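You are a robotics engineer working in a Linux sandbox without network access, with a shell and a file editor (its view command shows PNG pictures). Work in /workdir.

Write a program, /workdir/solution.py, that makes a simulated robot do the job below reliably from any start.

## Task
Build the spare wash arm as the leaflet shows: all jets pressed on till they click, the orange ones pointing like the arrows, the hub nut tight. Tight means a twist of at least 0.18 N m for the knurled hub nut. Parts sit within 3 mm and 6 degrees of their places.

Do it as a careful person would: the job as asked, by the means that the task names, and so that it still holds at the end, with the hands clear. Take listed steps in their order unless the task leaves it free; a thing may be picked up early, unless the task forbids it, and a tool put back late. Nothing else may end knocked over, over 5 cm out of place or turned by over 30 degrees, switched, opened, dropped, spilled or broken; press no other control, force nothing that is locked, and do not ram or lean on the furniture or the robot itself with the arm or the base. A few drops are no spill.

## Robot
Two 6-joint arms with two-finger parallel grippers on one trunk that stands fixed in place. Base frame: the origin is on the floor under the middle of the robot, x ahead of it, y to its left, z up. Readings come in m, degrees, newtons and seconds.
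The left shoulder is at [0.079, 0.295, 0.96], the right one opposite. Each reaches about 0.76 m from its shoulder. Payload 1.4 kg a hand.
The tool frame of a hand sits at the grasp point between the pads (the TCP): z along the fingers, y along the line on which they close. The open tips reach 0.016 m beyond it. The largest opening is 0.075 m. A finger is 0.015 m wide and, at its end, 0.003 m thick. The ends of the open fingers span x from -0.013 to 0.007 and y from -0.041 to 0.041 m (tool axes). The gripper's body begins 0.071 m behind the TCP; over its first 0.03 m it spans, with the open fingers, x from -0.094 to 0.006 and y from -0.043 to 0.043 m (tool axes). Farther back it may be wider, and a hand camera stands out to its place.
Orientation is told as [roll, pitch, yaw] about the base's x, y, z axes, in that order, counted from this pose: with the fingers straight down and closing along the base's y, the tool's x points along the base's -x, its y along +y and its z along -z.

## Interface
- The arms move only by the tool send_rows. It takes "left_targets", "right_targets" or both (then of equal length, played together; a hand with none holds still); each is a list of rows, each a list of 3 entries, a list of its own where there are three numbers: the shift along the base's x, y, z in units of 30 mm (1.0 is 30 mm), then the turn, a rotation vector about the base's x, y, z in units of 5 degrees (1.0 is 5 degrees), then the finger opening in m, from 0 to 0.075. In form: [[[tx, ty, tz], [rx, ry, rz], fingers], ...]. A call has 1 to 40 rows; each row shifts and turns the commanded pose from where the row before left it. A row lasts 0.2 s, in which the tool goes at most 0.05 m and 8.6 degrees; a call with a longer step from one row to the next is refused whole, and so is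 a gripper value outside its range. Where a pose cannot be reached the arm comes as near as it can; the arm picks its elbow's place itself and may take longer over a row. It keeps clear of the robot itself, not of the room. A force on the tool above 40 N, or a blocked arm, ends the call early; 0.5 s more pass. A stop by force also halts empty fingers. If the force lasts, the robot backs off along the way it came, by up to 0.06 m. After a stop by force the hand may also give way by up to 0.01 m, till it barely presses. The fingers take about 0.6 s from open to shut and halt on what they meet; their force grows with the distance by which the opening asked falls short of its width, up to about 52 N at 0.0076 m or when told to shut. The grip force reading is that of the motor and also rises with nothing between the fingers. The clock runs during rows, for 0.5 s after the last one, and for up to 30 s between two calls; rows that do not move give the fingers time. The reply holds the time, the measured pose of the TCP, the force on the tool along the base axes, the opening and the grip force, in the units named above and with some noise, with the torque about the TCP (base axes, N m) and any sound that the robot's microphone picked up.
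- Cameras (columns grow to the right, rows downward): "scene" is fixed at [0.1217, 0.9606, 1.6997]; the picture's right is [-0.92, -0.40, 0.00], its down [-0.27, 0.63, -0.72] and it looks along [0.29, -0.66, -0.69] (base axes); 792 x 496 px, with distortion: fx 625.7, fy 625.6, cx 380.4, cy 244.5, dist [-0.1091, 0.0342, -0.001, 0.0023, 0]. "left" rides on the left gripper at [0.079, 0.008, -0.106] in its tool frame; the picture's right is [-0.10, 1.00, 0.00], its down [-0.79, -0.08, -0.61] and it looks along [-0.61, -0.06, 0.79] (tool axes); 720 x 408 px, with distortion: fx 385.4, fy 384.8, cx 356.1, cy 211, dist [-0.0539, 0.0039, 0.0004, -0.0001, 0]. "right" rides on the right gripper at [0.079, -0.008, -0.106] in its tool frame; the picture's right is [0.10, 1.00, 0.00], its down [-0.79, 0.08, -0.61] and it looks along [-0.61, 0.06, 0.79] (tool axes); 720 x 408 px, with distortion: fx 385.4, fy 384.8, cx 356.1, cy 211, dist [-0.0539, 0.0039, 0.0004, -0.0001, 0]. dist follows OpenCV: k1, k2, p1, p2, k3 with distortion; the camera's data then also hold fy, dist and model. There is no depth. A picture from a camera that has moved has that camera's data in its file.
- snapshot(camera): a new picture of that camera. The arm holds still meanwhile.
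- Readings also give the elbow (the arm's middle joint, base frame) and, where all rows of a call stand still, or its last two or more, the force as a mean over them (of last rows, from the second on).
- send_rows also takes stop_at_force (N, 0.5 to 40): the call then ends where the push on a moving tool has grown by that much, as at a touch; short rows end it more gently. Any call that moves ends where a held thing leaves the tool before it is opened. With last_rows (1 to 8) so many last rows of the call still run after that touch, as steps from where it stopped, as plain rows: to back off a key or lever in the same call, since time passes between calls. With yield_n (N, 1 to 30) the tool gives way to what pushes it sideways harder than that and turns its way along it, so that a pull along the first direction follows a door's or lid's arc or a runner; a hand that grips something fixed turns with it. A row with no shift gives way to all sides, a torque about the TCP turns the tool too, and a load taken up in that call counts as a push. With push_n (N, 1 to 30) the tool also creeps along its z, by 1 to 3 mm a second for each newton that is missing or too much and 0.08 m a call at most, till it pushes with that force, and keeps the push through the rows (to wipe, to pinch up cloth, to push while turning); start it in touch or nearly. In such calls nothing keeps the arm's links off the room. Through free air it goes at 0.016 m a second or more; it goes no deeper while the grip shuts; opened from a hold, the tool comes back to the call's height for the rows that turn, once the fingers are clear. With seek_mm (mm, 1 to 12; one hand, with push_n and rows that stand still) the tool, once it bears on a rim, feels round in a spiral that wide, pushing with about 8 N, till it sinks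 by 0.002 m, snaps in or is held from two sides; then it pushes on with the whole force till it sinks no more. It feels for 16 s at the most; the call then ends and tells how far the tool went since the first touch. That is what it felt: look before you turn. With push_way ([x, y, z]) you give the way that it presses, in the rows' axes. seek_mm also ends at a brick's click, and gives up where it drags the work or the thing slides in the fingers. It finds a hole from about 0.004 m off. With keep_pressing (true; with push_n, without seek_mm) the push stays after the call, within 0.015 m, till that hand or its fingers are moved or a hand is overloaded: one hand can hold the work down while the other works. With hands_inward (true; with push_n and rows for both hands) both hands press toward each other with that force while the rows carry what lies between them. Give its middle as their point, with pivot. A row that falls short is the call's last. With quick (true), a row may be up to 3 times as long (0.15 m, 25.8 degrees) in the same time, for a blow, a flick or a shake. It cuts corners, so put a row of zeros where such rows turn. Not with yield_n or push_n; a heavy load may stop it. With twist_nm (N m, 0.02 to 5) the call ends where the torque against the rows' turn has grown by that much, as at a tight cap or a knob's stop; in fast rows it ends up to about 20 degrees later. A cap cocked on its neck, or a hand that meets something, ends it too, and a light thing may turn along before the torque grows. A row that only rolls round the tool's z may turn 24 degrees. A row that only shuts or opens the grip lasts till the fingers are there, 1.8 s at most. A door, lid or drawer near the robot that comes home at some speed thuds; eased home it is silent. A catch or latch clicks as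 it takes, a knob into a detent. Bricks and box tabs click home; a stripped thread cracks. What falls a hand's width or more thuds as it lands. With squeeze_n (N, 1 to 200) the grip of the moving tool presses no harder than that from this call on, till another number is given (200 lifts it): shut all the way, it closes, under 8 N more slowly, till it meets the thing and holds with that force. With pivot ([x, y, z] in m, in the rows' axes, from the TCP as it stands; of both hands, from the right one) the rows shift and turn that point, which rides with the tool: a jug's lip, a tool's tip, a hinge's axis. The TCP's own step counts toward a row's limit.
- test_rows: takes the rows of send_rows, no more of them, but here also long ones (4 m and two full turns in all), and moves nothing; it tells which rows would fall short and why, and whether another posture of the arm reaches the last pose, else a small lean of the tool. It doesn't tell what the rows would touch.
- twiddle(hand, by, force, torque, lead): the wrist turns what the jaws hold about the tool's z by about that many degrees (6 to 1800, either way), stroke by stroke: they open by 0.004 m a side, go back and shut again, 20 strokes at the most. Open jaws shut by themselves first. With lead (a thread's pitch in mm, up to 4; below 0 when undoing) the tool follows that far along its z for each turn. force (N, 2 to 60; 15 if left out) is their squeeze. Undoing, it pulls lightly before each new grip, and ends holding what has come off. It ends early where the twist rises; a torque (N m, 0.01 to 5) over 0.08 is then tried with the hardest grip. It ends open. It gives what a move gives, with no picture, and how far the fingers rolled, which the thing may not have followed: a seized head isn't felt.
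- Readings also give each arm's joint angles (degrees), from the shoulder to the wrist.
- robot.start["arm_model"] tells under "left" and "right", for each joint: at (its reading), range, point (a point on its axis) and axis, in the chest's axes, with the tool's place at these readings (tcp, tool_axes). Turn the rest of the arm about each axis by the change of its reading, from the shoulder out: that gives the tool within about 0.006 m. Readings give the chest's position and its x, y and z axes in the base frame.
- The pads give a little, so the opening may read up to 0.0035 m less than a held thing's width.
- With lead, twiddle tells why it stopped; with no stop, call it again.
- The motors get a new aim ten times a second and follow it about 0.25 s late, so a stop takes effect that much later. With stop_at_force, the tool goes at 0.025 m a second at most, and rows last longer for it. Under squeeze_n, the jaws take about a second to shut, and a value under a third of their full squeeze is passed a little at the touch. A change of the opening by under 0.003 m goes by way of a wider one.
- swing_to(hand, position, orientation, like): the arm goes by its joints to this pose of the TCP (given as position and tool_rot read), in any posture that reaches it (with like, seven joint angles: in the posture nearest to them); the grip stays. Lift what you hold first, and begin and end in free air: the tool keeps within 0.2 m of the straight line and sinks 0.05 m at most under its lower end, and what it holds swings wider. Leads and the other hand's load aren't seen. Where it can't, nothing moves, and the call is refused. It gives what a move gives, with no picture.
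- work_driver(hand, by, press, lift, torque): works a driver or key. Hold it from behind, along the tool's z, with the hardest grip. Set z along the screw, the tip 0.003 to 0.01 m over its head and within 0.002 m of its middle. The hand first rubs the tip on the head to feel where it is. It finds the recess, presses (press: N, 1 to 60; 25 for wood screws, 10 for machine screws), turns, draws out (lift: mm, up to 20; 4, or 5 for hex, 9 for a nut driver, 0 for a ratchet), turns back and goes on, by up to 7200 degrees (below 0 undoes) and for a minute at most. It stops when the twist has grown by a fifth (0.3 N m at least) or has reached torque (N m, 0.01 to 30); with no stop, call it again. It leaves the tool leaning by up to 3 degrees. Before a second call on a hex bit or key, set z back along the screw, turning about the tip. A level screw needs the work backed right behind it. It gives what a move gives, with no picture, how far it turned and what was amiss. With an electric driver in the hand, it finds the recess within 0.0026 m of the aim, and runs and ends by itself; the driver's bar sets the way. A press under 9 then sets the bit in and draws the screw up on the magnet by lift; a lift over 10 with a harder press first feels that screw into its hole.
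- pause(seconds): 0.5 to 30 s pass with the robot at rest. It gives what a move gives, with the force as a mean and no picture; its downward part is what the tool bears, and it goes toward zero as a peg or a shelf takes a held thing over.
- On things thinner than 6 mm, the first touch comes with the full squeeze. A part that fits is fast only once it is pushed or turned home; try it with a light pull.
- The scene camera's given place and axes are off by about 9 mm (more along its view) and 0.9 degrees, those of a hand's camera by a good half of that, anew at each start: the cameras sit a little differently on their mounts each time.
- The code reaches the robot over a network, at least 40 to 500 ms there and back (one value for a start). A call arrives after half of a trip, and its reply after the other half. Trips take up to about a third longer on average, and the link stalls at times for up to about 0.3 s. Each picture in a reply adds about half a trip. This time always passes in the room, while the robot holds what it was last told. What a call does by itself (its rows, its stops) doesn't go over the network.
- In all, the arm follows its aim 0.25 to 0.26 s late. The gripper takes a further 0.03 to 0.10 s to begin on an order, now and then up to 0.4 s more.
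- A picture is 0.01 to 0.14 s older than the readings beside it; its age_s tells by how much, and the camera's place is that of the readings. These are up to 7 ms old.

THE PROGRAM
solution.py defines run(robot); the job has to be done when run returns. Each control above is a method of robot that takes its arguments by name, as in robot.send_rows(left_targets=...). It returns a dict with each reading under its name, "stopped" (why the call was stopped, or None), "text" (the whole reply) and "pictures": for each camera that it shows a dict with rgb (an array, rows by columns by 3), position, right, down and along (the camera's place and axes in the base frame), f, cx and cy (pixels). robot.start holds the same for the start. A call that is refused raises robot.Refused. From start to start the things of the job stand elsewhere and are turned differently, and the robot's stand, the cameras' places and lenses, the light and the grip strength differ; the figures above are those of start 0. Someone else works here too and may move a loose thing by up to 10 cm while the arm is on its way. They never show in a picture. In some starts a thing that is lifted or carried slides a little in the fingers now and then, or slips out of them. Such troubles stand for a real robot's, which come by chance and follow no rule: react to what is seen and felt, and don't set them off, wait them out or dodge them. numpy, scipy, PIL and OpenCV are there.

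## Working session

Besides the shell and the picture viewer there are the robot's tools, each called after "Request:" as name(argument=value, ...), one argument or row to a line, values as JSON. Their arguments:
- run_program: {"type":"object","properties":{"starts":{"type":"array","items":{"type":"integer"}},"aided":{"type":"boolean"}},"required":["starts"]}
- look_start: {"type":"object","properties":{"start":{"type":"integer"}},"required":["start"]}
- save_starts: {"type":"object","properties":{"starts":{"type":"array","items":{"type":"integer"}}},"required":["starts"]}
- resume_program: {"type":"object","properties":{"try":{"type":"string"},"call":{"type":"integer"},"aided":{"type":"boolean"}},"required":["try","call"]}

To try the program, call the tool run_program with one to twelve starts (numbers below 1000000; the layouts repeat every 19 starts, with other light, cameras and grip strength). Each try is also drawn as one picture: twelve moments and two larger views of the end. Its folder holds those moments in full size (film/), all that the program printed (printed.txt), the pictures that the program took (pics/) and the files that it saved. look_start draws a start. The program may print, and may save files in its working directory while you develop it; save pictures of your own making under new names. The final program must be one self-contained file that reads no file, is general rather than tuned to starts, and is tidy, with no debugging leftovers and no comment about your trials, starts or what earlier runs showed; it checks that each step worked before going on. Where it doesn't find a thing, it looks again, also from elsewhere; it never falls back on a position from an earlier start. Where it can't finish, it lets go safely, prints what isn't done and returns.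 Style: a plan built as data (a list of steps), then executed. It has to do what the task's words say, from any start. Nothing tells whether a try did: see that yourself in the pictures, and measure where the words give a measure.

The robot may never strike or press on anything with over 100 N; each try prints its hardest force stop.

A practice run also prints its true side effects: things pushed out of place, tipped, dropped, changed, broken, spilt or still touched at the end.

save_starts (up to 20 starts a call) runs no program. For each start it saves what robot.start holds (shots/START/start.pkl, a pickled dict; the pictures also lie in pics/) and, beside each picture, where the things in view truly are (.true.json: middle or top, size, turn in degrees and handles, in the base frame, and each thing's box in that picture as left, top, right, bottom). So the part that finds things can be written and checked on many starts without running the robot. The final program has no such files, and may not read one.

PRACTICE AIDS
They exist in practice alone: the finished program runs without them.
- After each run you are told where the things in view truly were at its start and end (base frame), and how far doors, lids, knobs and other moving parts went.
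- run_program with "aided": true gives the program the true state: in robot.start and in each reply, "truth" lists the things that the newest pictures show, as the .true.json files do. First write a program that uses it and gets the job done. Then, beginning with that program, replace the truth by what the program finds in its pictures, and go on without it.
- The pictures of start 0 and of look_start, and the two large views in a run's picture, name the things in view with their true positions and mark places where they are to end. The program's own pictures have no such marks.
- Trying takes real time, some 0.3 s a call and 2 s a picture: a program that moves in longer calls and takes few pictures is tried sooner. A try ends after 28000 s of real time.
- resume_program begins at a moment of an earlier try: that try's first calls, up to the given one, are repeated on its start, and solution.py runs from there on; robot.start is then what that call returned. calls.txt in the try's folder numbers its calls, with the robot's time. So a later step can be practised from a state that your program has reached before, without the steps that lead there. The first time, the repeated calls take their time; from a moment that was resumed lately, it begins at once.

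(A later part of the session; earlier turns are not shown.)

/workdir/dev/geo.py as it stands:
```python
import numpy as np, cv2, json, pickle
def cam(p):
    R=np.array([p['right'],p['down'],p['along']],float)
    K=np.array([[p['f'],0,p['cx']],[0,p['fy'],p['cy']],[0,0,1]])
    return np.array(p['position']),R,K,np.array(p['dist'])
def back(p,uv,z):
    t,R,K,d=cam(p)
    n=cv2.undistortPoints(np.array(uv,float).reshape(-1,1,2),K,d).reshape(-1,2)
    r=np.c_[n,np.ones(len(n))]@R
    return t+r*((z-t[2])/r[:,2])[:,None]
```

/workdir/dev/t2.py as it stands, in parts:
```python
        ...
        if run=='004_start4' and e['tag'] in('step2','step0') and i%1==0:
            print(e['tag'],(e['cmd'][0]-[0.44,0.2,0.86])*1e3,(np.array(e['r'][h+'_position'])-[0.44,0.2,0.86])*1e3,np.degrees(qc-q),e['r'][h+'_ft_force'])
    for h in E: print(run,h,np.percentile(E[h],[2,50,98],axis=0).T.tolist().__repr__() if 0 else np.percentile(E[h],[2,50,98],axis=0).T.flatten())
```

```bash
cd /workdir; cat > dev/t3.py <<'E'
import sys,pickle,cv2; sys.path.insert(0,'/workdir/dev')
from kin import *
ims=[]
for run in ('004_start4','004_start15','004_start9'):
    D=pickle.load(open(f'/workdir/runs/{run}/log.pkl','rb'))
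    for i,e in enumerate(D['log']):
        if e['kind']=='pic' and e['tag'] not in('cal','fing') and not e['tag'].startswith('step'):
            im=e['pic']['rgb'][0:170,265:435,::-1]
            ims.append(cv2.resize(im,None,fx=1.5,fy=1.5,interpolation=cv2.INTER_CUBIC))
while len(ims)%6: ims.append(ims[0]*0)
cv2.imwrite('/tmp/a.png',np.vstack([np.hstack(ims[i:i+6]) for i in range(0,len(ims),6)]))
D=pickle.load(open(f'/workdir/runs/004_start4/log.pkl','rb'))
ims=[]
for e in D['log']:
    if e['kind']=='pic' and e['tag']=='fing' and e['h']=='left':
        print(e['r']['left_grip_width'])
        ims.append(cv2.resize(e['pic']['rgb'][140:260,210:510,::-1],None,fx=2.5,fy=2.5,interpolation=cv2.INTER_CUBIC))
ims.append(ims[0]*0)
cv2.imwrite('/tmp/b.png',np.vstack([np.hstack(ims[i:i+2]) for i in range(0,len(ims),2)]))
E
python3 dev/t3.py
```

```text
0.0749
0.05
0.0349
0.019
0.0
```

View /tmp/a.png

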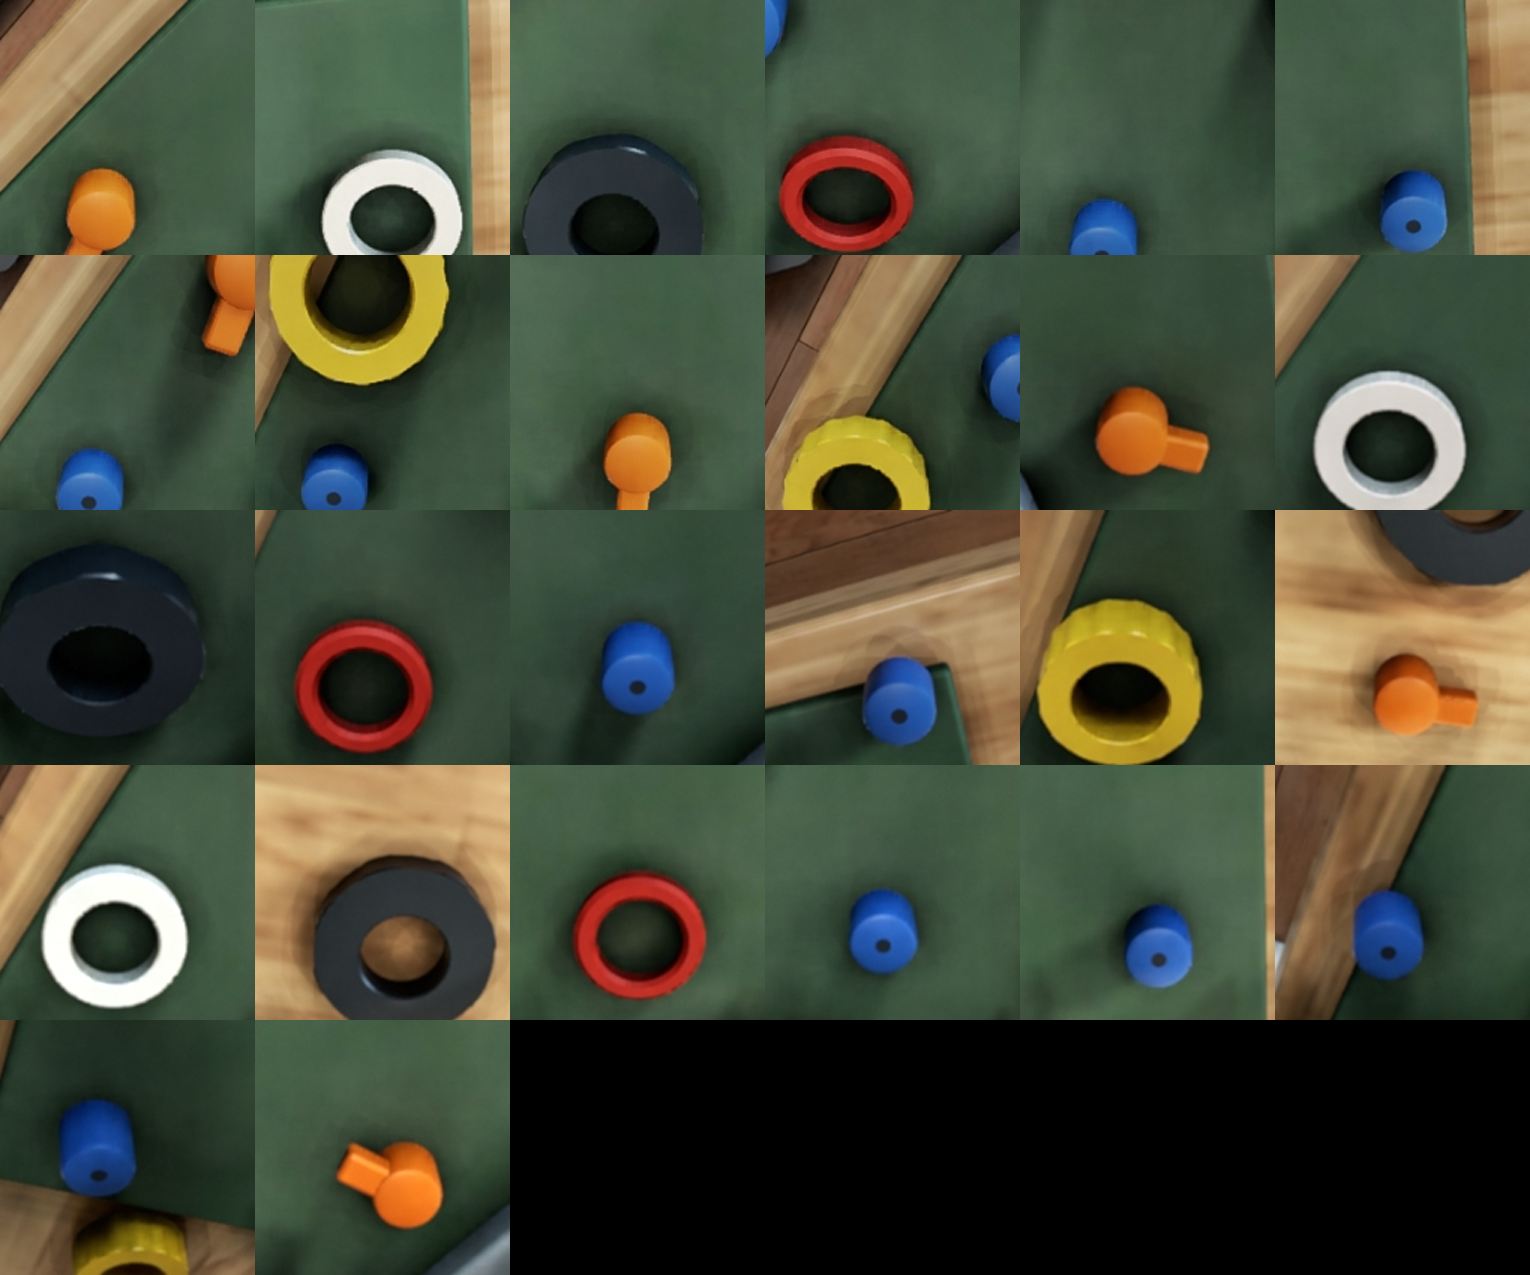

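View /tmp/b.png

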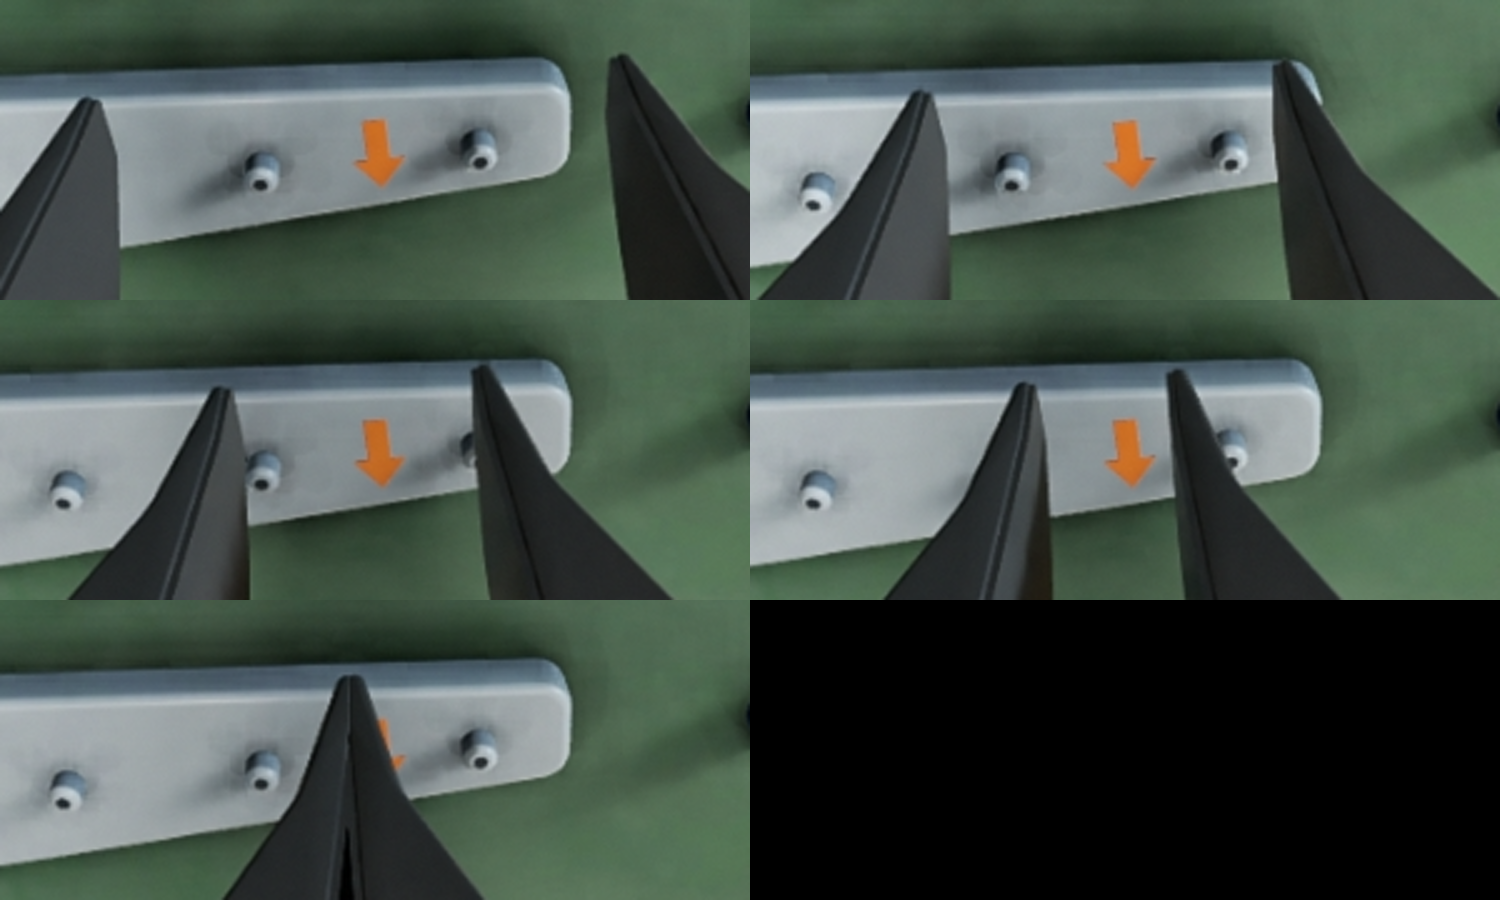

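```bash
cd /workdir; cat > dev/t4.py <<'E'
import sys,pickle,cv2; sys.path.insert(0,'/workdir/dev')
from kin import *
from geo import *
D=pickle.load(open(f'/workdir/runs/004_start4/log.pkl','rb'))
ims=[]
def proj(p,X):
    t,R,K,d=cam(p); Y=(X-t)@R.T
    return cv2.projectPoints(Y,np.zeros(3),np.zeros(3),K,d)[0].reshape(-1,2)
W=np.array([0.515,0.05,0.748])
for e in D['log']:
    if e['kind']=='pic' and e['tag']=='cal':
        im=np.ascontiguousarray(e['pic']['rgb'][...,::-1])
        X=np.array([[0,y,0.025] for y in(-.175,-.12,-.07,.07,.12,.175)]+[[0,0,0.06]])+W
        for u in proj(e['pic'],X): cv2.circle(im,tuple(int(v) for v in u),3,(0,0,255),1)
        ims.append(im)
ims=[ims[i] for i in (0,1,2,3,16,17)]
cv2.imwrite('/tmp/a.png',np.vstack([np.hstack(ims[i:i+2]) for i in range(0,len(ims),2)]))
E
python3 dev/t4.py
```

```text
(no output)
```

View /tmp/a.png

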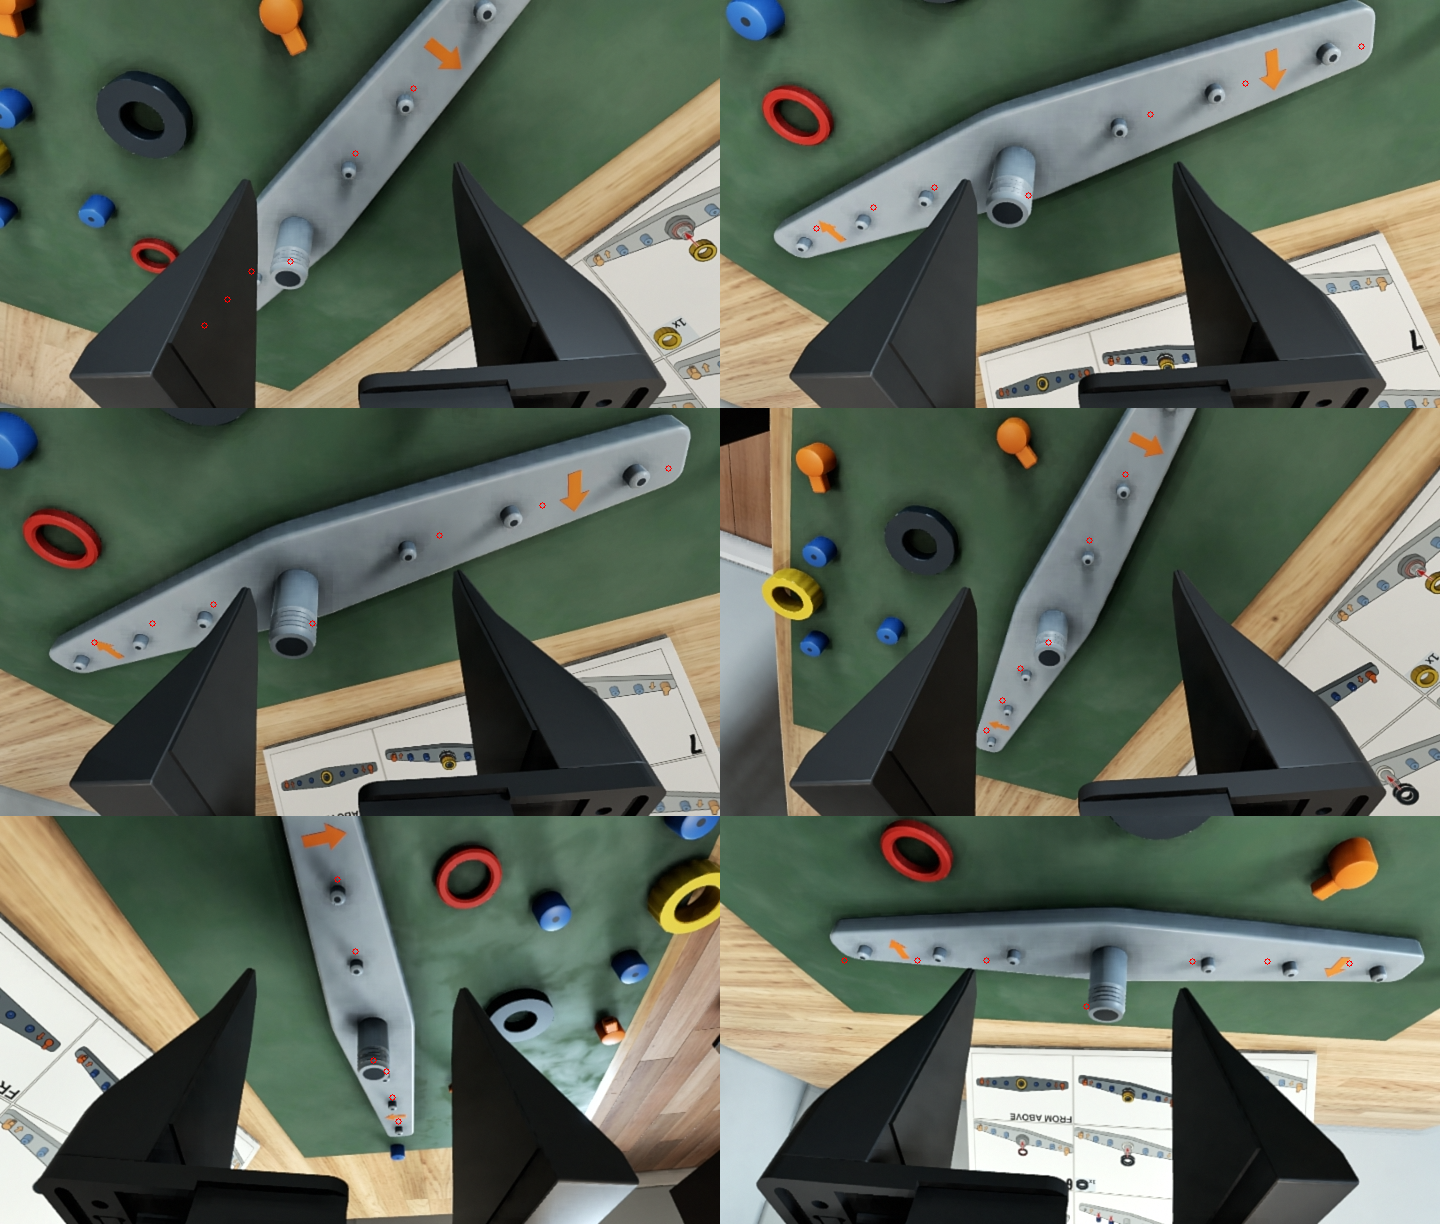

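```bash
cd /workdir; cat > dev/p1_base.py <<'E'
import cv2
import numpy as np
from scipy.optimize import least_squares

UP = np.array([0.0, 0.0, 1.0])


# ---------------------------------------------------------------- poses (4 x 4, metres, radians)

def rot(vector):
    return cv2.Rodrigues(np.asarray(vector, float))[0]


def rot_vector(matrix):
    axis = np.array([matrix[2, 1] - matrix[1, 2], matrix[0, 2] - matrix[2, 0], matrix[1, 0] - matrix[0, 1]]) / 2
    sine, cosine = np.linalg.norm(axis), (np.trace(matrix) - 1) / 2
    if sine < 1e-9:
        return axis if cosine > 0 else cv2.Rodrigues(np.ascontiguousarray(matrix))[0].ravel()
    return axis / sine * np.arctan2(sine, cosine)


def pose(position=(0, 0, 0), matrix=None):
    result = np.eye(4)
    result[:3, 3] = position
    if matrix is not None:
        result[:3, :3] = matrix
    return result


def flat_pose(x, y, z, yaw):
    return pose((x, y, z), rot((0, 0, yaw)))


def inv(frame):
    return pose(-frame[:3, :3].T @ frame[:3, 3], frame[:3, :3].T)


def apply(frame, points):
    return np.asarray(points, float) @ frame[:3, :3].T + frame[:3, 3]


def nudge(step):
    """The pose for six numbers: a shift and a rotation vector."""
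    return pose(step[:3], rot(step[3:]))


def gap(a, b):
    """The six numbers with a @ nudge(gap) == b."""
    between = inv(a) @ b
    return np.r_[between[:3, 3], rot_vector(between[:3, :3])]


def carry_spread(frame):
    """Maps a small step told in the outer axes of a frame to the same step in its own axes."""
    back = inv(frame)
    result = np.zeros((6, 6))
    result[:3, :3] = result[3:, 3:] = back[:3, :3]
    result[:3, 3:] = np.cross(back[:3, 3], back[:3, :3].T).T
    return result


def shifted(frame, shift):
    return pose(frame[:3, 3] + shift, frame[:3, :3])


def yaw_of(frame):
    return np.arctan2(frame[1, 0], frame[0, 0])


def lean_of(frame):
    return np.arccos(np.clip(frame[2, 2], -1, 1))


def wrap(angle):
    return (angle + np.pi) % (2 * np.pi) - np.pi


def unit(vectors):
    return vectors / np.maximum(np.linalg.norm(vectors, axis=-1, keepdims=True), 1e-12)


def spread(shift, turn_degrees):
    """A covariance from standard deviations in metres and degrees (one number, or three, each)."""
    return np.diag(np.r_[np.ones(3) * shift, np.ones(3) * np.radians(turn_degrees)] ** 2)
E
cat > dev/p2_edges.py <<'E'


# ---------------------------------------------------------------- fitting outlines to pictures

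# Mixes of red, green and blue that are higher on a thing than on whatever lies around it.
TONES = {
    "blue": (-0.5, -0.5, 1.0), "orange": (1.0, -0.7, -0.7), "red": (1.0, -1.2, 0.0),
    "yellow": (0.4, 0.6, -1.3), "white": (-0.2, 0.1, 1.0), "black": (0.2, -1.5, 0.8),
    "grey": (0.0, -0.6, 1.2), "green": (-1.0, 0.7, 0.0), "dark": (-0.33, -0.34, -0.33),
}
TONE_NAMES = list(TONES)
TONE_MIX = np.array(list(TONES.values()), np.float32)


def edge(points, outward, tangents, tone, weight=1.0):
    """Outline samples as rows: point, a direction out of the thing, tangent, tone, weight."""
    rows = np.empty((len(points), 11))
    rows[:, :3], rows[:, 3:6], rows[:, 6:9] = points, outward, tangents
    rows[:, 9], rows[:, 10] = TONE_NAMES.index(tone), weight
    return rows


def moved_edges(rows, frame):
    rows = rows.copy()
    rows[:, :3] = apply(frame, rows[:, :3])
    rows[:, 3:6] = rows[:, 3:6] @ frame[:3, :3].T
    rows[:, 6:9] = rows[:, 6:9] @ frame[:3, :3].T
    return rows


def circle(radius, count, x=0.0):
    angles = (np.arange(count) + 0.5) * 2 * np.pi / count
    normals = np.c_[np.cos(angles), np.sin(angles), np.zeros(count)]
    return normals * radius + (x, 0, 0), normals


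def polygon(corners, step, margin=0.0):
    """Points and outward normals along the sides of a counter-clockwise polygon."""
    corners = np.c_[corners, np.zeros(len(corners))]
    points, normals = [], []
    for a, b in zip(corners, np.roll(corners, -1, axis=0)):
        length = np.linalg.norm(b - a)
        count = max(1, int(round((length - 2 * margin) / step)))
        along = margin + (np.arange(count) + 0.5) / count * (length - 2 * margin)
        points.append(a + np.outer(along / length, b - a))
        normals.append(np.tile(np.cross((b - a) / length, UP), (count, 1)))
    return np.vstack(points), np.vstack(normals)


def flat_edges(shape, height, tone, weight=1.0):
    points, normals = shape
    return edge(points + UP * height, normals, np.cross(UP, normals), tone, weight)


def prism_edges(shape, low, high, bevel, eye, tone, weight=1.0):
    """The silhouette of an upright prism with rounded rims, without its upright sides."""
    points, normals = shape
    sight = eye - points - UP * (low + high) / 2
    facing, above = np.sum(sight * normals, axis=1), sight[:, 2]
    outward = unit(normals * np.abs(above)[:, None] - np.outer(facing * np.sign(above), UP))
    rim = np.where(outward[:, 2] > 0, high - bevel, low + bevel)
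    rows = edge(points + bevel * (outward - normals) + np.outer(rim, UP), outward, np.cross(UP, normals), tone, weight)
    return rows


def flank_edges(radius, low, high, eye, tone, x=0.0, weight=1.0):
    """The two straight sides of an upright cylinder."""
    sight = eye[:2] - (x, 0)
    distance = np.linalg.norm(sight)
    if distance < 1.5 * radius:
        return np.empty((0, 11))
    heights = np.linspace(low, high, max(2, int((high - low) / 0.002)))
    rows = []
    for side in (-1, 1):
        angle = np.arctan2(sight[1], sight[0]) + side * np.arccos(radius / distance)
        normal = np.array([np.cos(angle), np.sin(angle), 0])
        rows.append(edge(normal * radius + (x, 0, 0) + np.outer(heights, UP), normal, UP, tone, weight))
    return np.vstack(rows)


def hidden(points, eye, x, radius, low, high):
    """Which points lie behind an upright cylinder, as seen from the eye."""
    ray = eye - points
    ray[:, 2] = np.where(np.abs(ray[:, 2]) < 1e-9, 1e-9, ray[:, 2])
    ends = np.sort(np.c_[low - points[:, 2], high - points[:, 2]] / ray[:, 2:], axis=1)
    first, last = np.maximum(ends[:, 0], 0), np.minimum(ends[:, 1], 1)
    start = points[:, :2] - (x, 0)
    nearest = np.clip(-np.sum(start * ray[:, :2], axis=1) / (np.sum(ray[:, :2] ** 2, axis=1) + 1e-12), first, last)
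    return (last > first) & (np.linalg.norm(start + nearest[:, None] * ray[:, :2], axis=1) < radius)


class Picture:
    """A picture with its lens. Points are told in the camera's axes: right, down, along."""

    def __init__(self, data):
        self.rgb = np.asarray(data["rgb"], np.float32)
        self.size = np.array(self.rgb.shape[1::-1])
        self.focal = np.array([data["f"], data.get("fy", data["f"])], float)
        self.centre = np.array([data["cx"], data["cy"]], float)
        self.dist = np.array(data.get("dist", np.zeros(5)), float)
        axes = np.array([data["right"], data["down"], data["along"]], float).T
        self.told = pose(data["position"], rot(rot_vector(axes)))
        self.camera = self.told
        self.clear = np.ones(self.rgb.shape[:2], np.uint8)
        self.smooth = cv2.GaussianBlur(self.rgb, (0, 0), 0.6)

    def project(self, points):
        x, y = (points[:, :2] / np.maximum(points[:, 2:], 1e-3)).T
        k1, k2, p1, p2 = self.dist[:4]
        r2 = np.minimum(x * x + y * y, 2.0)
        gain = 1 + k1 * r2 + k2 * r2 * r2
        bent = np.c_[x * gain + 2 * p1 * x * y + p2 * (r2 + 2 * x * x), y * gain + p1 * (r2 + 2 * y * y) + 2 * p2 * x * y]
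        return np.clip(bent * self.focal + self.centre, -4000, 4000)

    def rays(self, pixels):
        lens = np.array([[self.focal[0], 0, self.centre[0]], [0, self.focal[1], self.centre[1]], [0, 0, 1]])
        flat = cv2.undistortPoints(np.asarray(pixels, float).reshape(-1, 1, 2), lens, self.dist).reshape(-1, 2)
        return np.c_[flat, np.ones(len(flat))]

    def shows(self, pixels, border=3):
        inside = np.all((pixels >= border) & (pixels <= self.size - 1 - border), axis=1)
        column, row = np.clip(np.rint(pixels), 0, self.size - 1).astype(int).T
        return inside & (self.clear[row, column] > 0)

    def colours(self, pixels):
        pixels = np.asarray(pixels, np.float32)
        flat = pixels.reshape(len(pixels), -1, 2)
        found = cv2.remap(self.smooth, flat[..., 0], flat[..., 1], cv2.INTER_LINEAR, borderMode=cv2.BORDER_REPLICATE)
        return found.reshape(pixels.shape[:-1] + (3,))

    def outline(self, model, place, everything=False):
        """A model's samples at a place (in the camera's axes), with their pixels and outward normals."""
        rows = model(inv(place)[:3, 3])
        seen = moved_edges(rows, place)
        pixels = self.project(seen[:, :3])
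        along = self.project(seen[:, :3] + 1e-4 * seen[:, 6:9]) - pixels
        normals = unit(along[:, ::-1] * (1, -1))
        normals *= np.sign(np.sum(normals * (self.project(seen[:, :3] + 1e-4 * seen[:, 3:6]) - pixels), axis=1))[:, None]
        keep = (seen[:, 2] > 0.03) & (everything | self.shows(pixels))
        return rows[keep], pixels[keep], normals[keep]

    def steps(self, rows, pixels, normals, reach):
        """How steeply each sample's tone falls along its normal, every half pixel."""
        offsets = np.arange(-2 * reach - 2, 2 * reach + 3) / 2
        line = pixels[:, None] + offsets[None, :, None] * normals[:, None]
        beside = normals[:, None, ::-1] * (1, -1)
        colours = sum(self.colours(line + k * beside) for k in (-1, 0, 1)) / 3
        tone = np.einsum("nkc,nc->nk", colours, TONE_MIX[rows[:, 9].astype(int)])
        return offsets[1:-1], tone[:, :-2] - tone[:, 2:]

    def find_edges(self, rows, pixels, normals, reach):
        """For each sample the offset of the likeliest edge near it, and that edge's steepness."""
        offsets, steep = self.steps(rows, pixels, normals, reach)
        middle = steep[:, 1:-1]
        peaks = (middle >= steep[:, :-2]) & (middle > steep[:, 2:]) & (middle > 2)
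        liking = np.where(peaks, np.sqrt(np.abs(middle)) * np.exp(-0.7 * (offsets[1:-1] / reach) ** 2), 0)
        best, each = liking.argmax(axis=1) + 1, np.arange(len(rows))
        a, b, c = (steep[each, best + k] for k in (-1, 0, 1))
        fine = np.clip(0.25 * (a - c) / np.minimum(a - 2 * b + c, -1e-6), -0.25, 0.25)
        return offsets[best] + fine, np.where(peaks.any(axis=1), b, 0)

    def pixel_slopes(self, rows, normals, place):
        """How far each sample moves along its normal for a small step of the model."""
        seen = apply(place, rows[:, :3])
        base = self.project(seen)
        slope = np.stack([np.sum((self.project(seen + 1e-5 * axis) - base) * normals, axis=1) / 1e-5
                          for axis in place[:3, :3].T], axis=1)
        return np.c_[slope, np.cross(rows[:, :3], slope)]


class Fit:
    """A model's place in the camera's axes, what the picture tells of it, and how well it matched."""

    def __init__(self, place, information=np.zeros((6, 6)), support=0.0, count=0, strain=0.0):
        self.place, self.information, self.support, self.count, self.strain = place, information, support, count, strain


def fit_outline(picture, model, place, expected, covariance, reaches=(6, 4, 3, 2, 2)):
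    """Draws a model onto the picture's edges, held to the expected place by its covariance."""
    stiffness = np.linalg.inv(covariance)
    for reach in reaches:
        rows, pixels, normals = picture.outline(model, place)
        if len(rows) < 8:
            return Fit(place)
        offsets, steep = picture.find_edges(rows, pixels, normals, reach)
        slopes = picture.pixel_slopes(rows, normals, place)
        trust = rows[:, 10] * np.clip(steep / 12, 0, 1)
        pull, step = gap(expected, place), np.zeros(6)
        for scale in (0.8, 0.5, 0.35, 0.3):
            weights = trust / (1 + ((offsets - slopes @ step) / (scale * reach)) ** 2) ** 2
            information = slopes.T @ (slopes * weights[:, None])
            step = np.linalg.solve(information + stiffness, slopes.T @ (weights * offsets) - stiffness @ pull)
        place = place @ nudge(step)
    matched = np.clip(steep / 6, 0, 1) * np.exp(-(offsets - slopes @ step) ** 2 / 1.5)
    pull = gap(expected, place)
    return Fit(place, information, np.average(matched, weights=rows[:, 10]), len(rows), np.sqrt(pull @ stiffness @ pull))


def slide_outline(picture, model, places, reach, shrink=2):
    """Slides each place's outline over the picture; gives the best match of each, best first."""
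    small = cv2.resize(picture.smooth, None, fx=1 / shrink, fy=1 / shrink, interpolation=cv2.INTER_AREA)
    clear = cv2.resize(picture.clear, small.shape[1::-1], interpolation=cv2.INTER_NEAREST)
    span, maps, found = int(np.ceil(reach / shrink)), {}, []

    def response(tone, sector):
        if tone not in maps:
            mix = small @ TONE_MIX[tone]
            slope = [-cv2.Sobel(mix, cv2.CV_32F, *order) / 8 for order in ((1, 0), (0, 1))]
            length = np.hypot(*slope) + 1e-6
            maps[tone] = slope[0] / length, slope[1] / length, clear * length ** 2 / (length ** 2 + 30), {}
        across, down, strength, sectors = maps[tone]
        if sector not in sectors:
            angle = sector * np.pi / 8
            agree = np.clip(across * np.cos(angle) + down * np.sin(angle), 0, 1) ** 6 * strength
            sectors[sector] = np.pad(cv2.GaussianBlur(agree.astype(np.float32), (0, 0), 0.8), 2 * span + 1)
        return sectors[sector]

    for place in places:
        rows, pixels, normals = picture.outline(model, place, everything=True)
        cells = np.rint((pixels + 0.5) / shrink - 0.5).astype(int) + span + 1
        keep = np.flatnonzero(np.all((cells >= 0) & (cells <= np.array(small.shape[1::-1]) + 2 * span), axis=1))
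        if len(keep) < 8:
            continue
        stride = len(keep) // 260 + 1
        sectors = np.rint(np.arctan2(normals[:, 1], normals[:, 0]) * 8 / np.pi).astype(int) % 16
        total = np.zeros((2 * span + 1,) * 2, np.float32)
        for i in keep[::stride]:
            column, row = cells[i]
            total += rows[i, 10] * response(int(rows[i, 9]), sectors[i])[row:row + 2 * span + 1, column:column + 2 * span + 1]
        _, score, _, best = cv2.minMaxLoc(total)
        middle = np.median(np.clip(pixels[keep], 0, picture.size), axis=0)
        was, now = unit(picture.rays([middle, middle + (np.array(best) - span) * shrink]))
        found.append((score * stride, pose(matrix=rot(np.cross(was, now))) @ place))
    return [place for _, place in sorted(found, key=lambda item: -item[0])]
E
cat > dev/p3_shapes0.py <<'E'
G=dict(L=0.2,W=0.0325,We=0.016,flat=0.0,rc=0.007,H=0.014,bev=0.0015,p1=0.07,p2=0.12,p3=0.175,ph=0.023,pr=0.005,hole=0.0018,
       hubH=0.06,hubR=0.012,hubHole=0.008,ax=0.148,a0=-0.012,a1=0.003,a2=0.013,aw=0.003,ah=0.007,bl=0.28,bw=0.18,rm=0.01)
def rounded(corners,radii,step):
    corners=np.c_[corners,np.zeros(len(corners))]; P=[];N=[]; ends=[]
    for i,c in enumerate(corners):
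        a=unit(c-corners[i-1]); b=unit(corners[(i+1)%len(corners)]-c); turn=np.arccos(a@b); r=radii[i]
        t=r*np.tan(turn/2); na=np.cross(a,UP); ce=c-a*t-na*r
        ends.append((c-a*t,c+b*t))
        for k in range(4):
            n=rot(UP*turn*(k+.5)/4)@na; P.append(ce+n*r);N.append(n)
    for i in range(len(corners)):
        a,b=ends[i][1],ends[(i+1)%len(corners)][0]; n=40 if np.linalg.norm(b-a)>0.05 else 6
        for k in range(n): P.append(a+(b-a)*(k+.5)/n);N.append(np.cross(unit(b-a),UP))
    return np.array(P),np.array(N)
def poly_fixed(c,ns):
    c=np.c_[c,np.zeros(len(c))];P=[];N=[]
    for a,b,n in zip(c,np.roll(c,-1,0),ns):
        for k in range(n): P.append(a+(b-a)*(k+1)/(n+1));N.append(np.cross(unit(b-a),UP))
    return np.array(P),np.array(N)
def wash_rows(g,eye):
    L,W,We=g['L'],g['W'],g['We']
    body=rounded([(L,-We),(L,We),(0,W),(-L,We),(-L,-We),(0,-W)],[g['rc'],g['rc'],g['rm']]*2,0)
    r=[prism_edges(body,0,g['H'],g['bev'],eye,'grey')]
    for s in(1,-1):
        for k in('p1','p2','p3'): r.append(flat_edges(circle(g['hole'],10,s*g[k]),g['ph'],'dark'))
        A=np.array([(g['aw'],g['a0']),(g['aw'],g['a1']),(g['ah'],g['a1']),(0,g['a2']),(-g['ah'],g['a1']),(-g['aw'],g['a1']),(-g['aw'],g['a0'])])
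        r.append(flat_edges(poly_fixed(s*(A-(g['ax'],0)),[6,1,5,5,1,6,2]),g['H'],'orange'))
    r.append(flat_edges(circle(g['hubHole'],28),g['hubH'],'dark'))
    return np.vstack(r)
def board_rows(g,eye):
    a,b=g['bl'],g['bw']
    return prism_edges(poly_fixed(np.array([(a,-b),(a,b),(-a,b),(-a,-b)]),[36,56,36,56]),-0.008,0,0.0005,eye,'green')
def both_rows(g,eye):
    return np.vstack([wash_rows(g,eye),moved_edges(board_rows(g,eye+[0,0.035,0]),pose((0,-0.035,0)))])
E
cat > dev/t5.py <<'E'
import sys,pickle,time; sys.path.insert(0,'/workdir/dev')
for f in('p1_base','p2_edges','p3_shapes0'): exec(open(f'/workdir/dev/{f}.py').read())
def draw(pic,model,place,z=1):
    im=cv2.resize(np.ascontiguousarray(pic.rgb[...,::-1]).astype(np.uint8),None,fx=z,fy=z,interpolation=cv2.INTER_CUBIC)
    for u in pic.outline(model,place)[1]: cv2.circle(im,tuple(int(round(v)) for v in (u+.5)*z-.5),0 if z==1 else 1,(255,0,255),-1)
    return im
if __name__=='__main__':
  S=[]
  for run in ('004_start4','004_start15','004_start9'):
    D=pickle.load(open(f'/workdir/runs/{run}/log.pkl','rb'))
    W=[t for t in D['start']['truth'] if t['name']=='spare wash arm'][0]['centre']
    W=flat_pose(W[0],W[1],0.748,-np.pi/2)
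    for e in D['log']:
        if e['kind']=='pic' and (e['tag']=='cal' or e['tag'].startswith('step')):
            pic=Picture(e['pic']); exp=inv(pic.told)@W
            m=lambda eye:wash_rows(G,eye)
            t=time.time()
            d=np.linalg.norm(exp[:3,3])
            c=[pose((0,0,dz*d),rot((0,0,np.radians(a))))@exp for a in(-4,-2,0,2,4) for dz in(-.08,-.04,0,.04,.08)]
            c=slide_outline(pic,m,c,56)[:3]
            A=carry_spread(exp);cov=A@spread(0.01,3)@A.T
            f=max([fit_outline(pic,m,p,exp,cov,(8,6,4,3,3)) for p in c],key=lambda f:f.support*f.count)
            S.append(dict(run=run,h=e['h'],tag=e['tag'],pic=pic,place=f.place,exp=exp,W=W,r=e['r'],sup=f.support))
    print(run,[round(s['sup'],2) for s in S if s['run']==run and s['tag']=='cal'],time.time()-t)
  ims=[draw(s['pic'],m,s['place']) for s in S[:4]]
  cv2.imwrite('/tmp/a.png',np.vstack([np.hstack(ims[i:i+2]) for i in range(0,len(ims),2)]))
  for s in S: s['pic'].rgb=s['pic'].rgb.astype(np.uint8); s['pic'].smooth=None
  pickle.dump(S,open('/tmp/S.pkl','wb'))
E
python3 dev/t5.py | sed 's/np.float64//g'
```

```text
004_start4 [(0.45), (0.56), (0.58), (0.7), (0.68), (0.55), (0.57), (0.58), (0.57), (0.62), (0.73), (0.72), (0.69), (0.67), (0.55), (0.73), (0.68), (0.59), (0.67), (0.45), (0.66), (0.53), (0.7), (0.46), (0.63), (0.56), (0.6), (0.4), (0.59), (0.62), (0.63), (0.57)] 1.2528326511383057
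004_start15 [(0.51), (0.67), (0.65), (0.57), (0.51), (0.69), (0.69), (0.7), (0.68), (0.59), (0.66), (0.63), (0.63), (0.62), (0.57), (0.62), (0.61), (0.61), (0.58), (0.61), (0.68), (0.62), (0.69), (0.5), (0.7), (0.58), (0.57), (0.7), (0.47), (0.65), (0.7), (0.4)] 1.0793838500976562
004_start9 [(0.62), (0.59), (0.73), (0.5), (0.51), (0.47), (0.41), (0.58), (0.58), (0.56), (0.62), (0.61), (0.38), (0.63), (0.53), (0.58), (0.59), (0.68), (0.68), (0.58), (0.61), (0.6), (0.62), (0.7), (0.52), (0.61), (0.68), (0.58), (0.66), (0.53), (0.62), (0.65)] 0.7754786014556885
```

View /tmp/a.png

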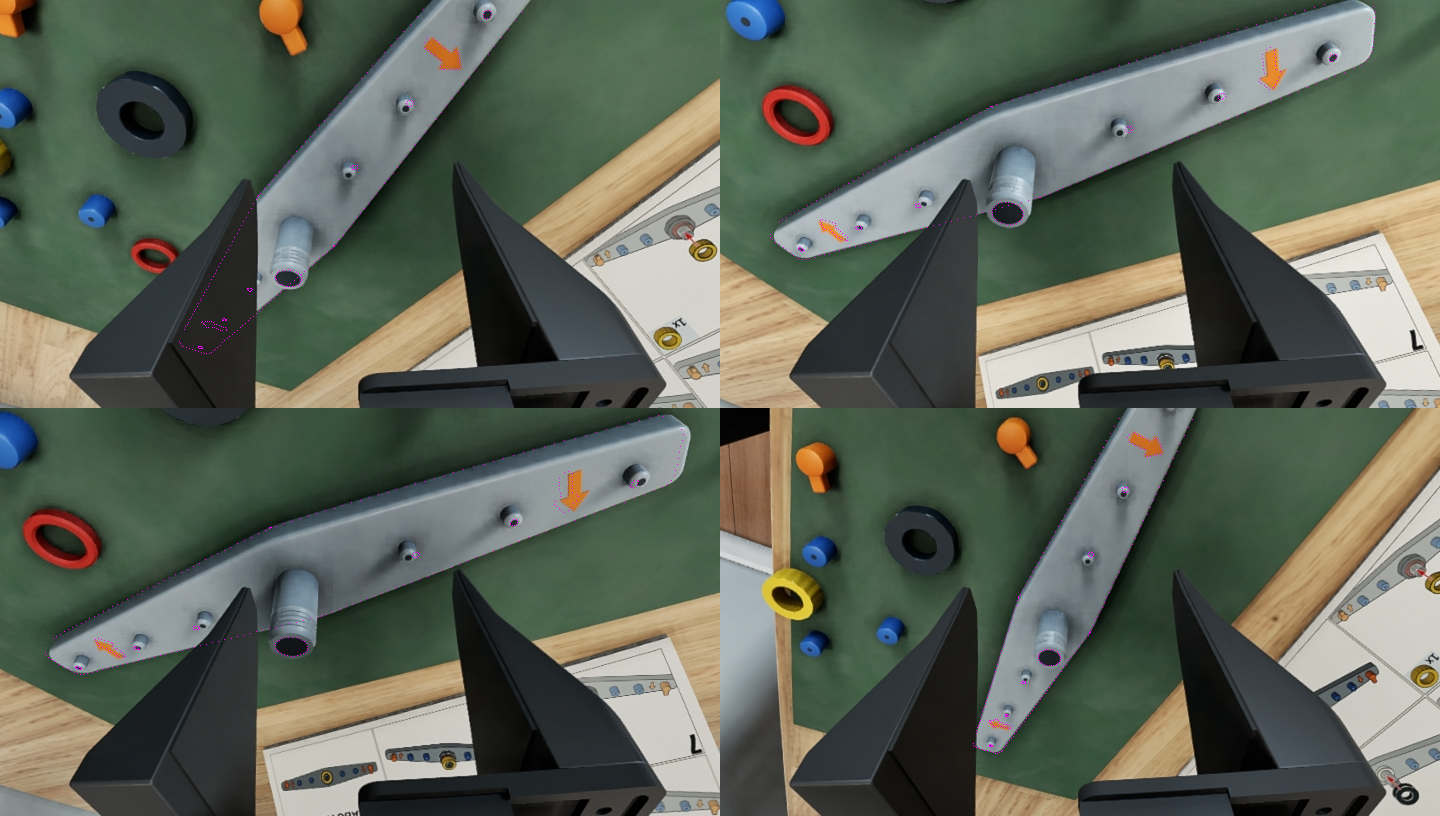

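```bash
cd /workdir; cat > dev/t6.py <<'E'
import sys; sys.path.insert(0,'/workdir/dev')
from t5 import *
import __main__
S=pickle.load(open('/tmp/S.pkl','rb'))
for s in S:
    s['pic'].smooth=cv2.GaussianBlur(s['pic'].rgb.astype(np.float32),(0,0),0.6)
def shapeBA(S,G,names,rowsf,iters,fixed_reach=None):
    for it in range(iters):
        reach=fixed_reach or max(2,6-it)
        Hs=np.eye(len(names))*1/0.003**2; bs=np.zeros(len(names)); rms=[]
        for s in S:
            pic=s['pic']; A=carry_spread(s['exp']);cov=A@spread(0.02,5)@A.T
            f=fit_outline(pic,lambda e:rowsf(G,e),s['place'],s['exp'],cov,(reach,reach)); s['place']=f.place; s['fit']=f
            eye=inv(f.place)[:3,3]
            def m(e):
                r=rowsf(G,e); r[:,10]=np.arange(len(r)); return r
            rows,px,n=pic.outline(m,f.place); idx=rows[:,10].astype(int); rows[:,10]=1
            off,st=pic.find_edges(rows,px,n,reach); Jp=pic.pixel_slopes(rows,n,f.place)
            w=np.clip(st/12,0,1)/(1+(off/(0.5*reach))**2)**2
            Js=[]
            for k in names:
                g=dict(G);g[k]+=1e-5
                Js.append(Jp[:,:3].__mul__((rowsf(g,eye)[idx,:3]-rows[:,:3])/1e-5).sum(1))
            Js=np.array(Js).T
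            Hpp=Jp.T@(Jp*w[:,None])+np.linalg.inv(cov);Hps=Jp.T@(Js*w[:,None])
            Hs+=Js.T@(Js*w[:,None])-Hps.T@np.linalg.solve(Hpp,Hps); bs+=Js.T@(w*off)-Hps.T@np.linalg.solve(Hpp,Jp.T@(w*off))
            rms.append(np.sqrt(np.average(off**2,weights=w)))
        d=np.linalg.solve(Hs,bs)
        for k,v in zip(names,d): G[k]+=v*1.3
        print(it,'rms %.3f'%np.mean(rms),'sup %.3f'%np.mean([s['fit'].support for s in S]))
    print({k:round(float(G[k])*1e3,2) for k in names})
if __name__=='__main__':
    C=[s for s in S if s['tag']=='cal']
    names=[k for k in G if k not in('L','flat','bl','bw')]
    shapeBA(C[::2],G,names,wash_rows,7)
    names=[k for k in G if k not in('flat','bl','bw')]
    shapeBA(C,G,names,both_rows,5,3)
    shapeBA(S,G,names,both_rows,2,2)
    ims=[draw(s['pic'],lambda e:both_rows(G,e),s['place'],2)[:420] for s in (C[2],C[40])]
    cv2.imwrite('/tmp/a.png',np.vstack(ims))
    for s in S: s['pic'].smooth=None
    pickle.dump(S,open('/tmp/S2.pkl','wb')); pickle.dump(G,open('/tmp/G.pkl','wb'))
E
time python3 dev/t6.py
```

```text
Still running in the background as job /tmp/bash_jobs.1000/ddf0023072ee (pid 1394).
```

View /tmp/a.png

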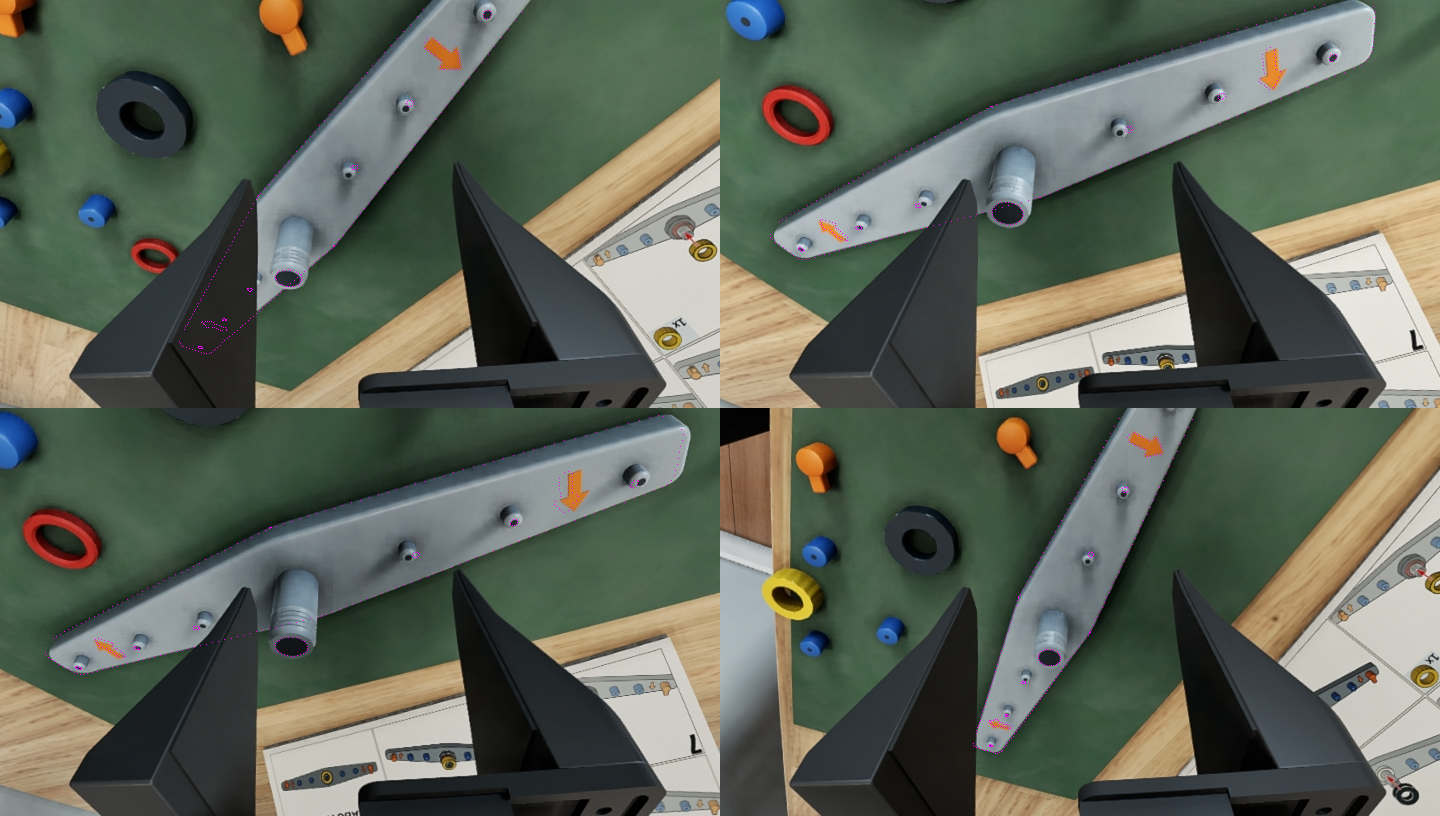

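```bash
cd /workdir; kill -- -$(cat /tmp/bash_jobs.1000/ddf0023072ee/pid); cat >> dev/p3_shapes0.py <<'E'
def _cache(f):
    C={}
    def g(*a):
        k=b''.join(np.asarray(x,float).tobytes() for x in a)
        if k not in C: C[k]=f(*a)
        return C[k]
    return g
rounded=_cache(rounded);poly_fixed=_cache(poly_fixed);circle=_cache(circle)
E
export OMP_NUM_THREADS=1 OPENBLAS_NUM_THREADS=1; time python3 dev/t6.py
```

```text
0 rms 0.824 sup 0.599
1 rms 0.461 sup 0.766
2 rms 0.353 sup 0.785
3 rms 0.291 sup 0.789
4 rms 0.232 sup 0.789
5 rms 0.231 sup 0.791
6 rms 0.233 sup 0.794
{'W': 32.89, 'We': 15.04, 'rc': 10.58, 'H': 15.53, 'bev': 3.02, 'p1': 67.29, 'p2': 118.07, 'p3': 175.12, 'ph': 23.54, 'pr': 5.0, 'hole': 1.69, 'hubH': 59.64, 'hubR': 12.0, 'hubHole': 7.81, 'ax': 149.07, 'a0': -11.03, 'a1': 1.8, 'a2': 12.19, 'aw': 3.06, 'ah': 7.39, 'rm': 34.69}
0 rms 0.385 sup 0.724
1 rms 0.298 sup 0.782
2 rms 0.266 sup 0.795
3 rms 0.265 sup 0.795
4 rms 0.264 sup 0.796
{'L': 201.06, 'W': 33.07, 'We': 15.05, 'rc': 10.61, 'H': 16.04, 'bev': 3.12, 'p1': 65.48, 'p2': 118.82, 'p3': 176.14, 'ph': 23.91, 'pr': 5.0, 'hole': 1.69, 'hubH': 60.07, 'hubR': 12.0, 'hubHole': 7.86, 'ax': 149.9, 'a0': -11.16, 'a1': 1.8, 'a2': 12.27, 'aw': 3.07, 'ah': 7.4, 'rm': 63.33}
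0 rms 0.224 sup 0.791
1 rms 0.210 sup 0.795
{'L': 200.94, 'W': 33.09, 'We': 15.08, 'rc': 8.74, 'H': 16.08, 'bev': 3.15, 'p1': 65.44, 'p2': 118.8, 'p3': 176.04, 'ph': 23.9, 'pr': 5.0, 'hole': 1.66, 'hubH': 59.92, 'hubR': 12.0, 'hubHole': 7.79, 'ax': 149.78, 'a0': -11.24, 'a1': 1.64, 'a2': 12.02, 'aw': 3.03, 'ah': 7.56, 'rm': 76.67}
real	1m5.886s
user	1m4.022s
sys	0m1.605s
```

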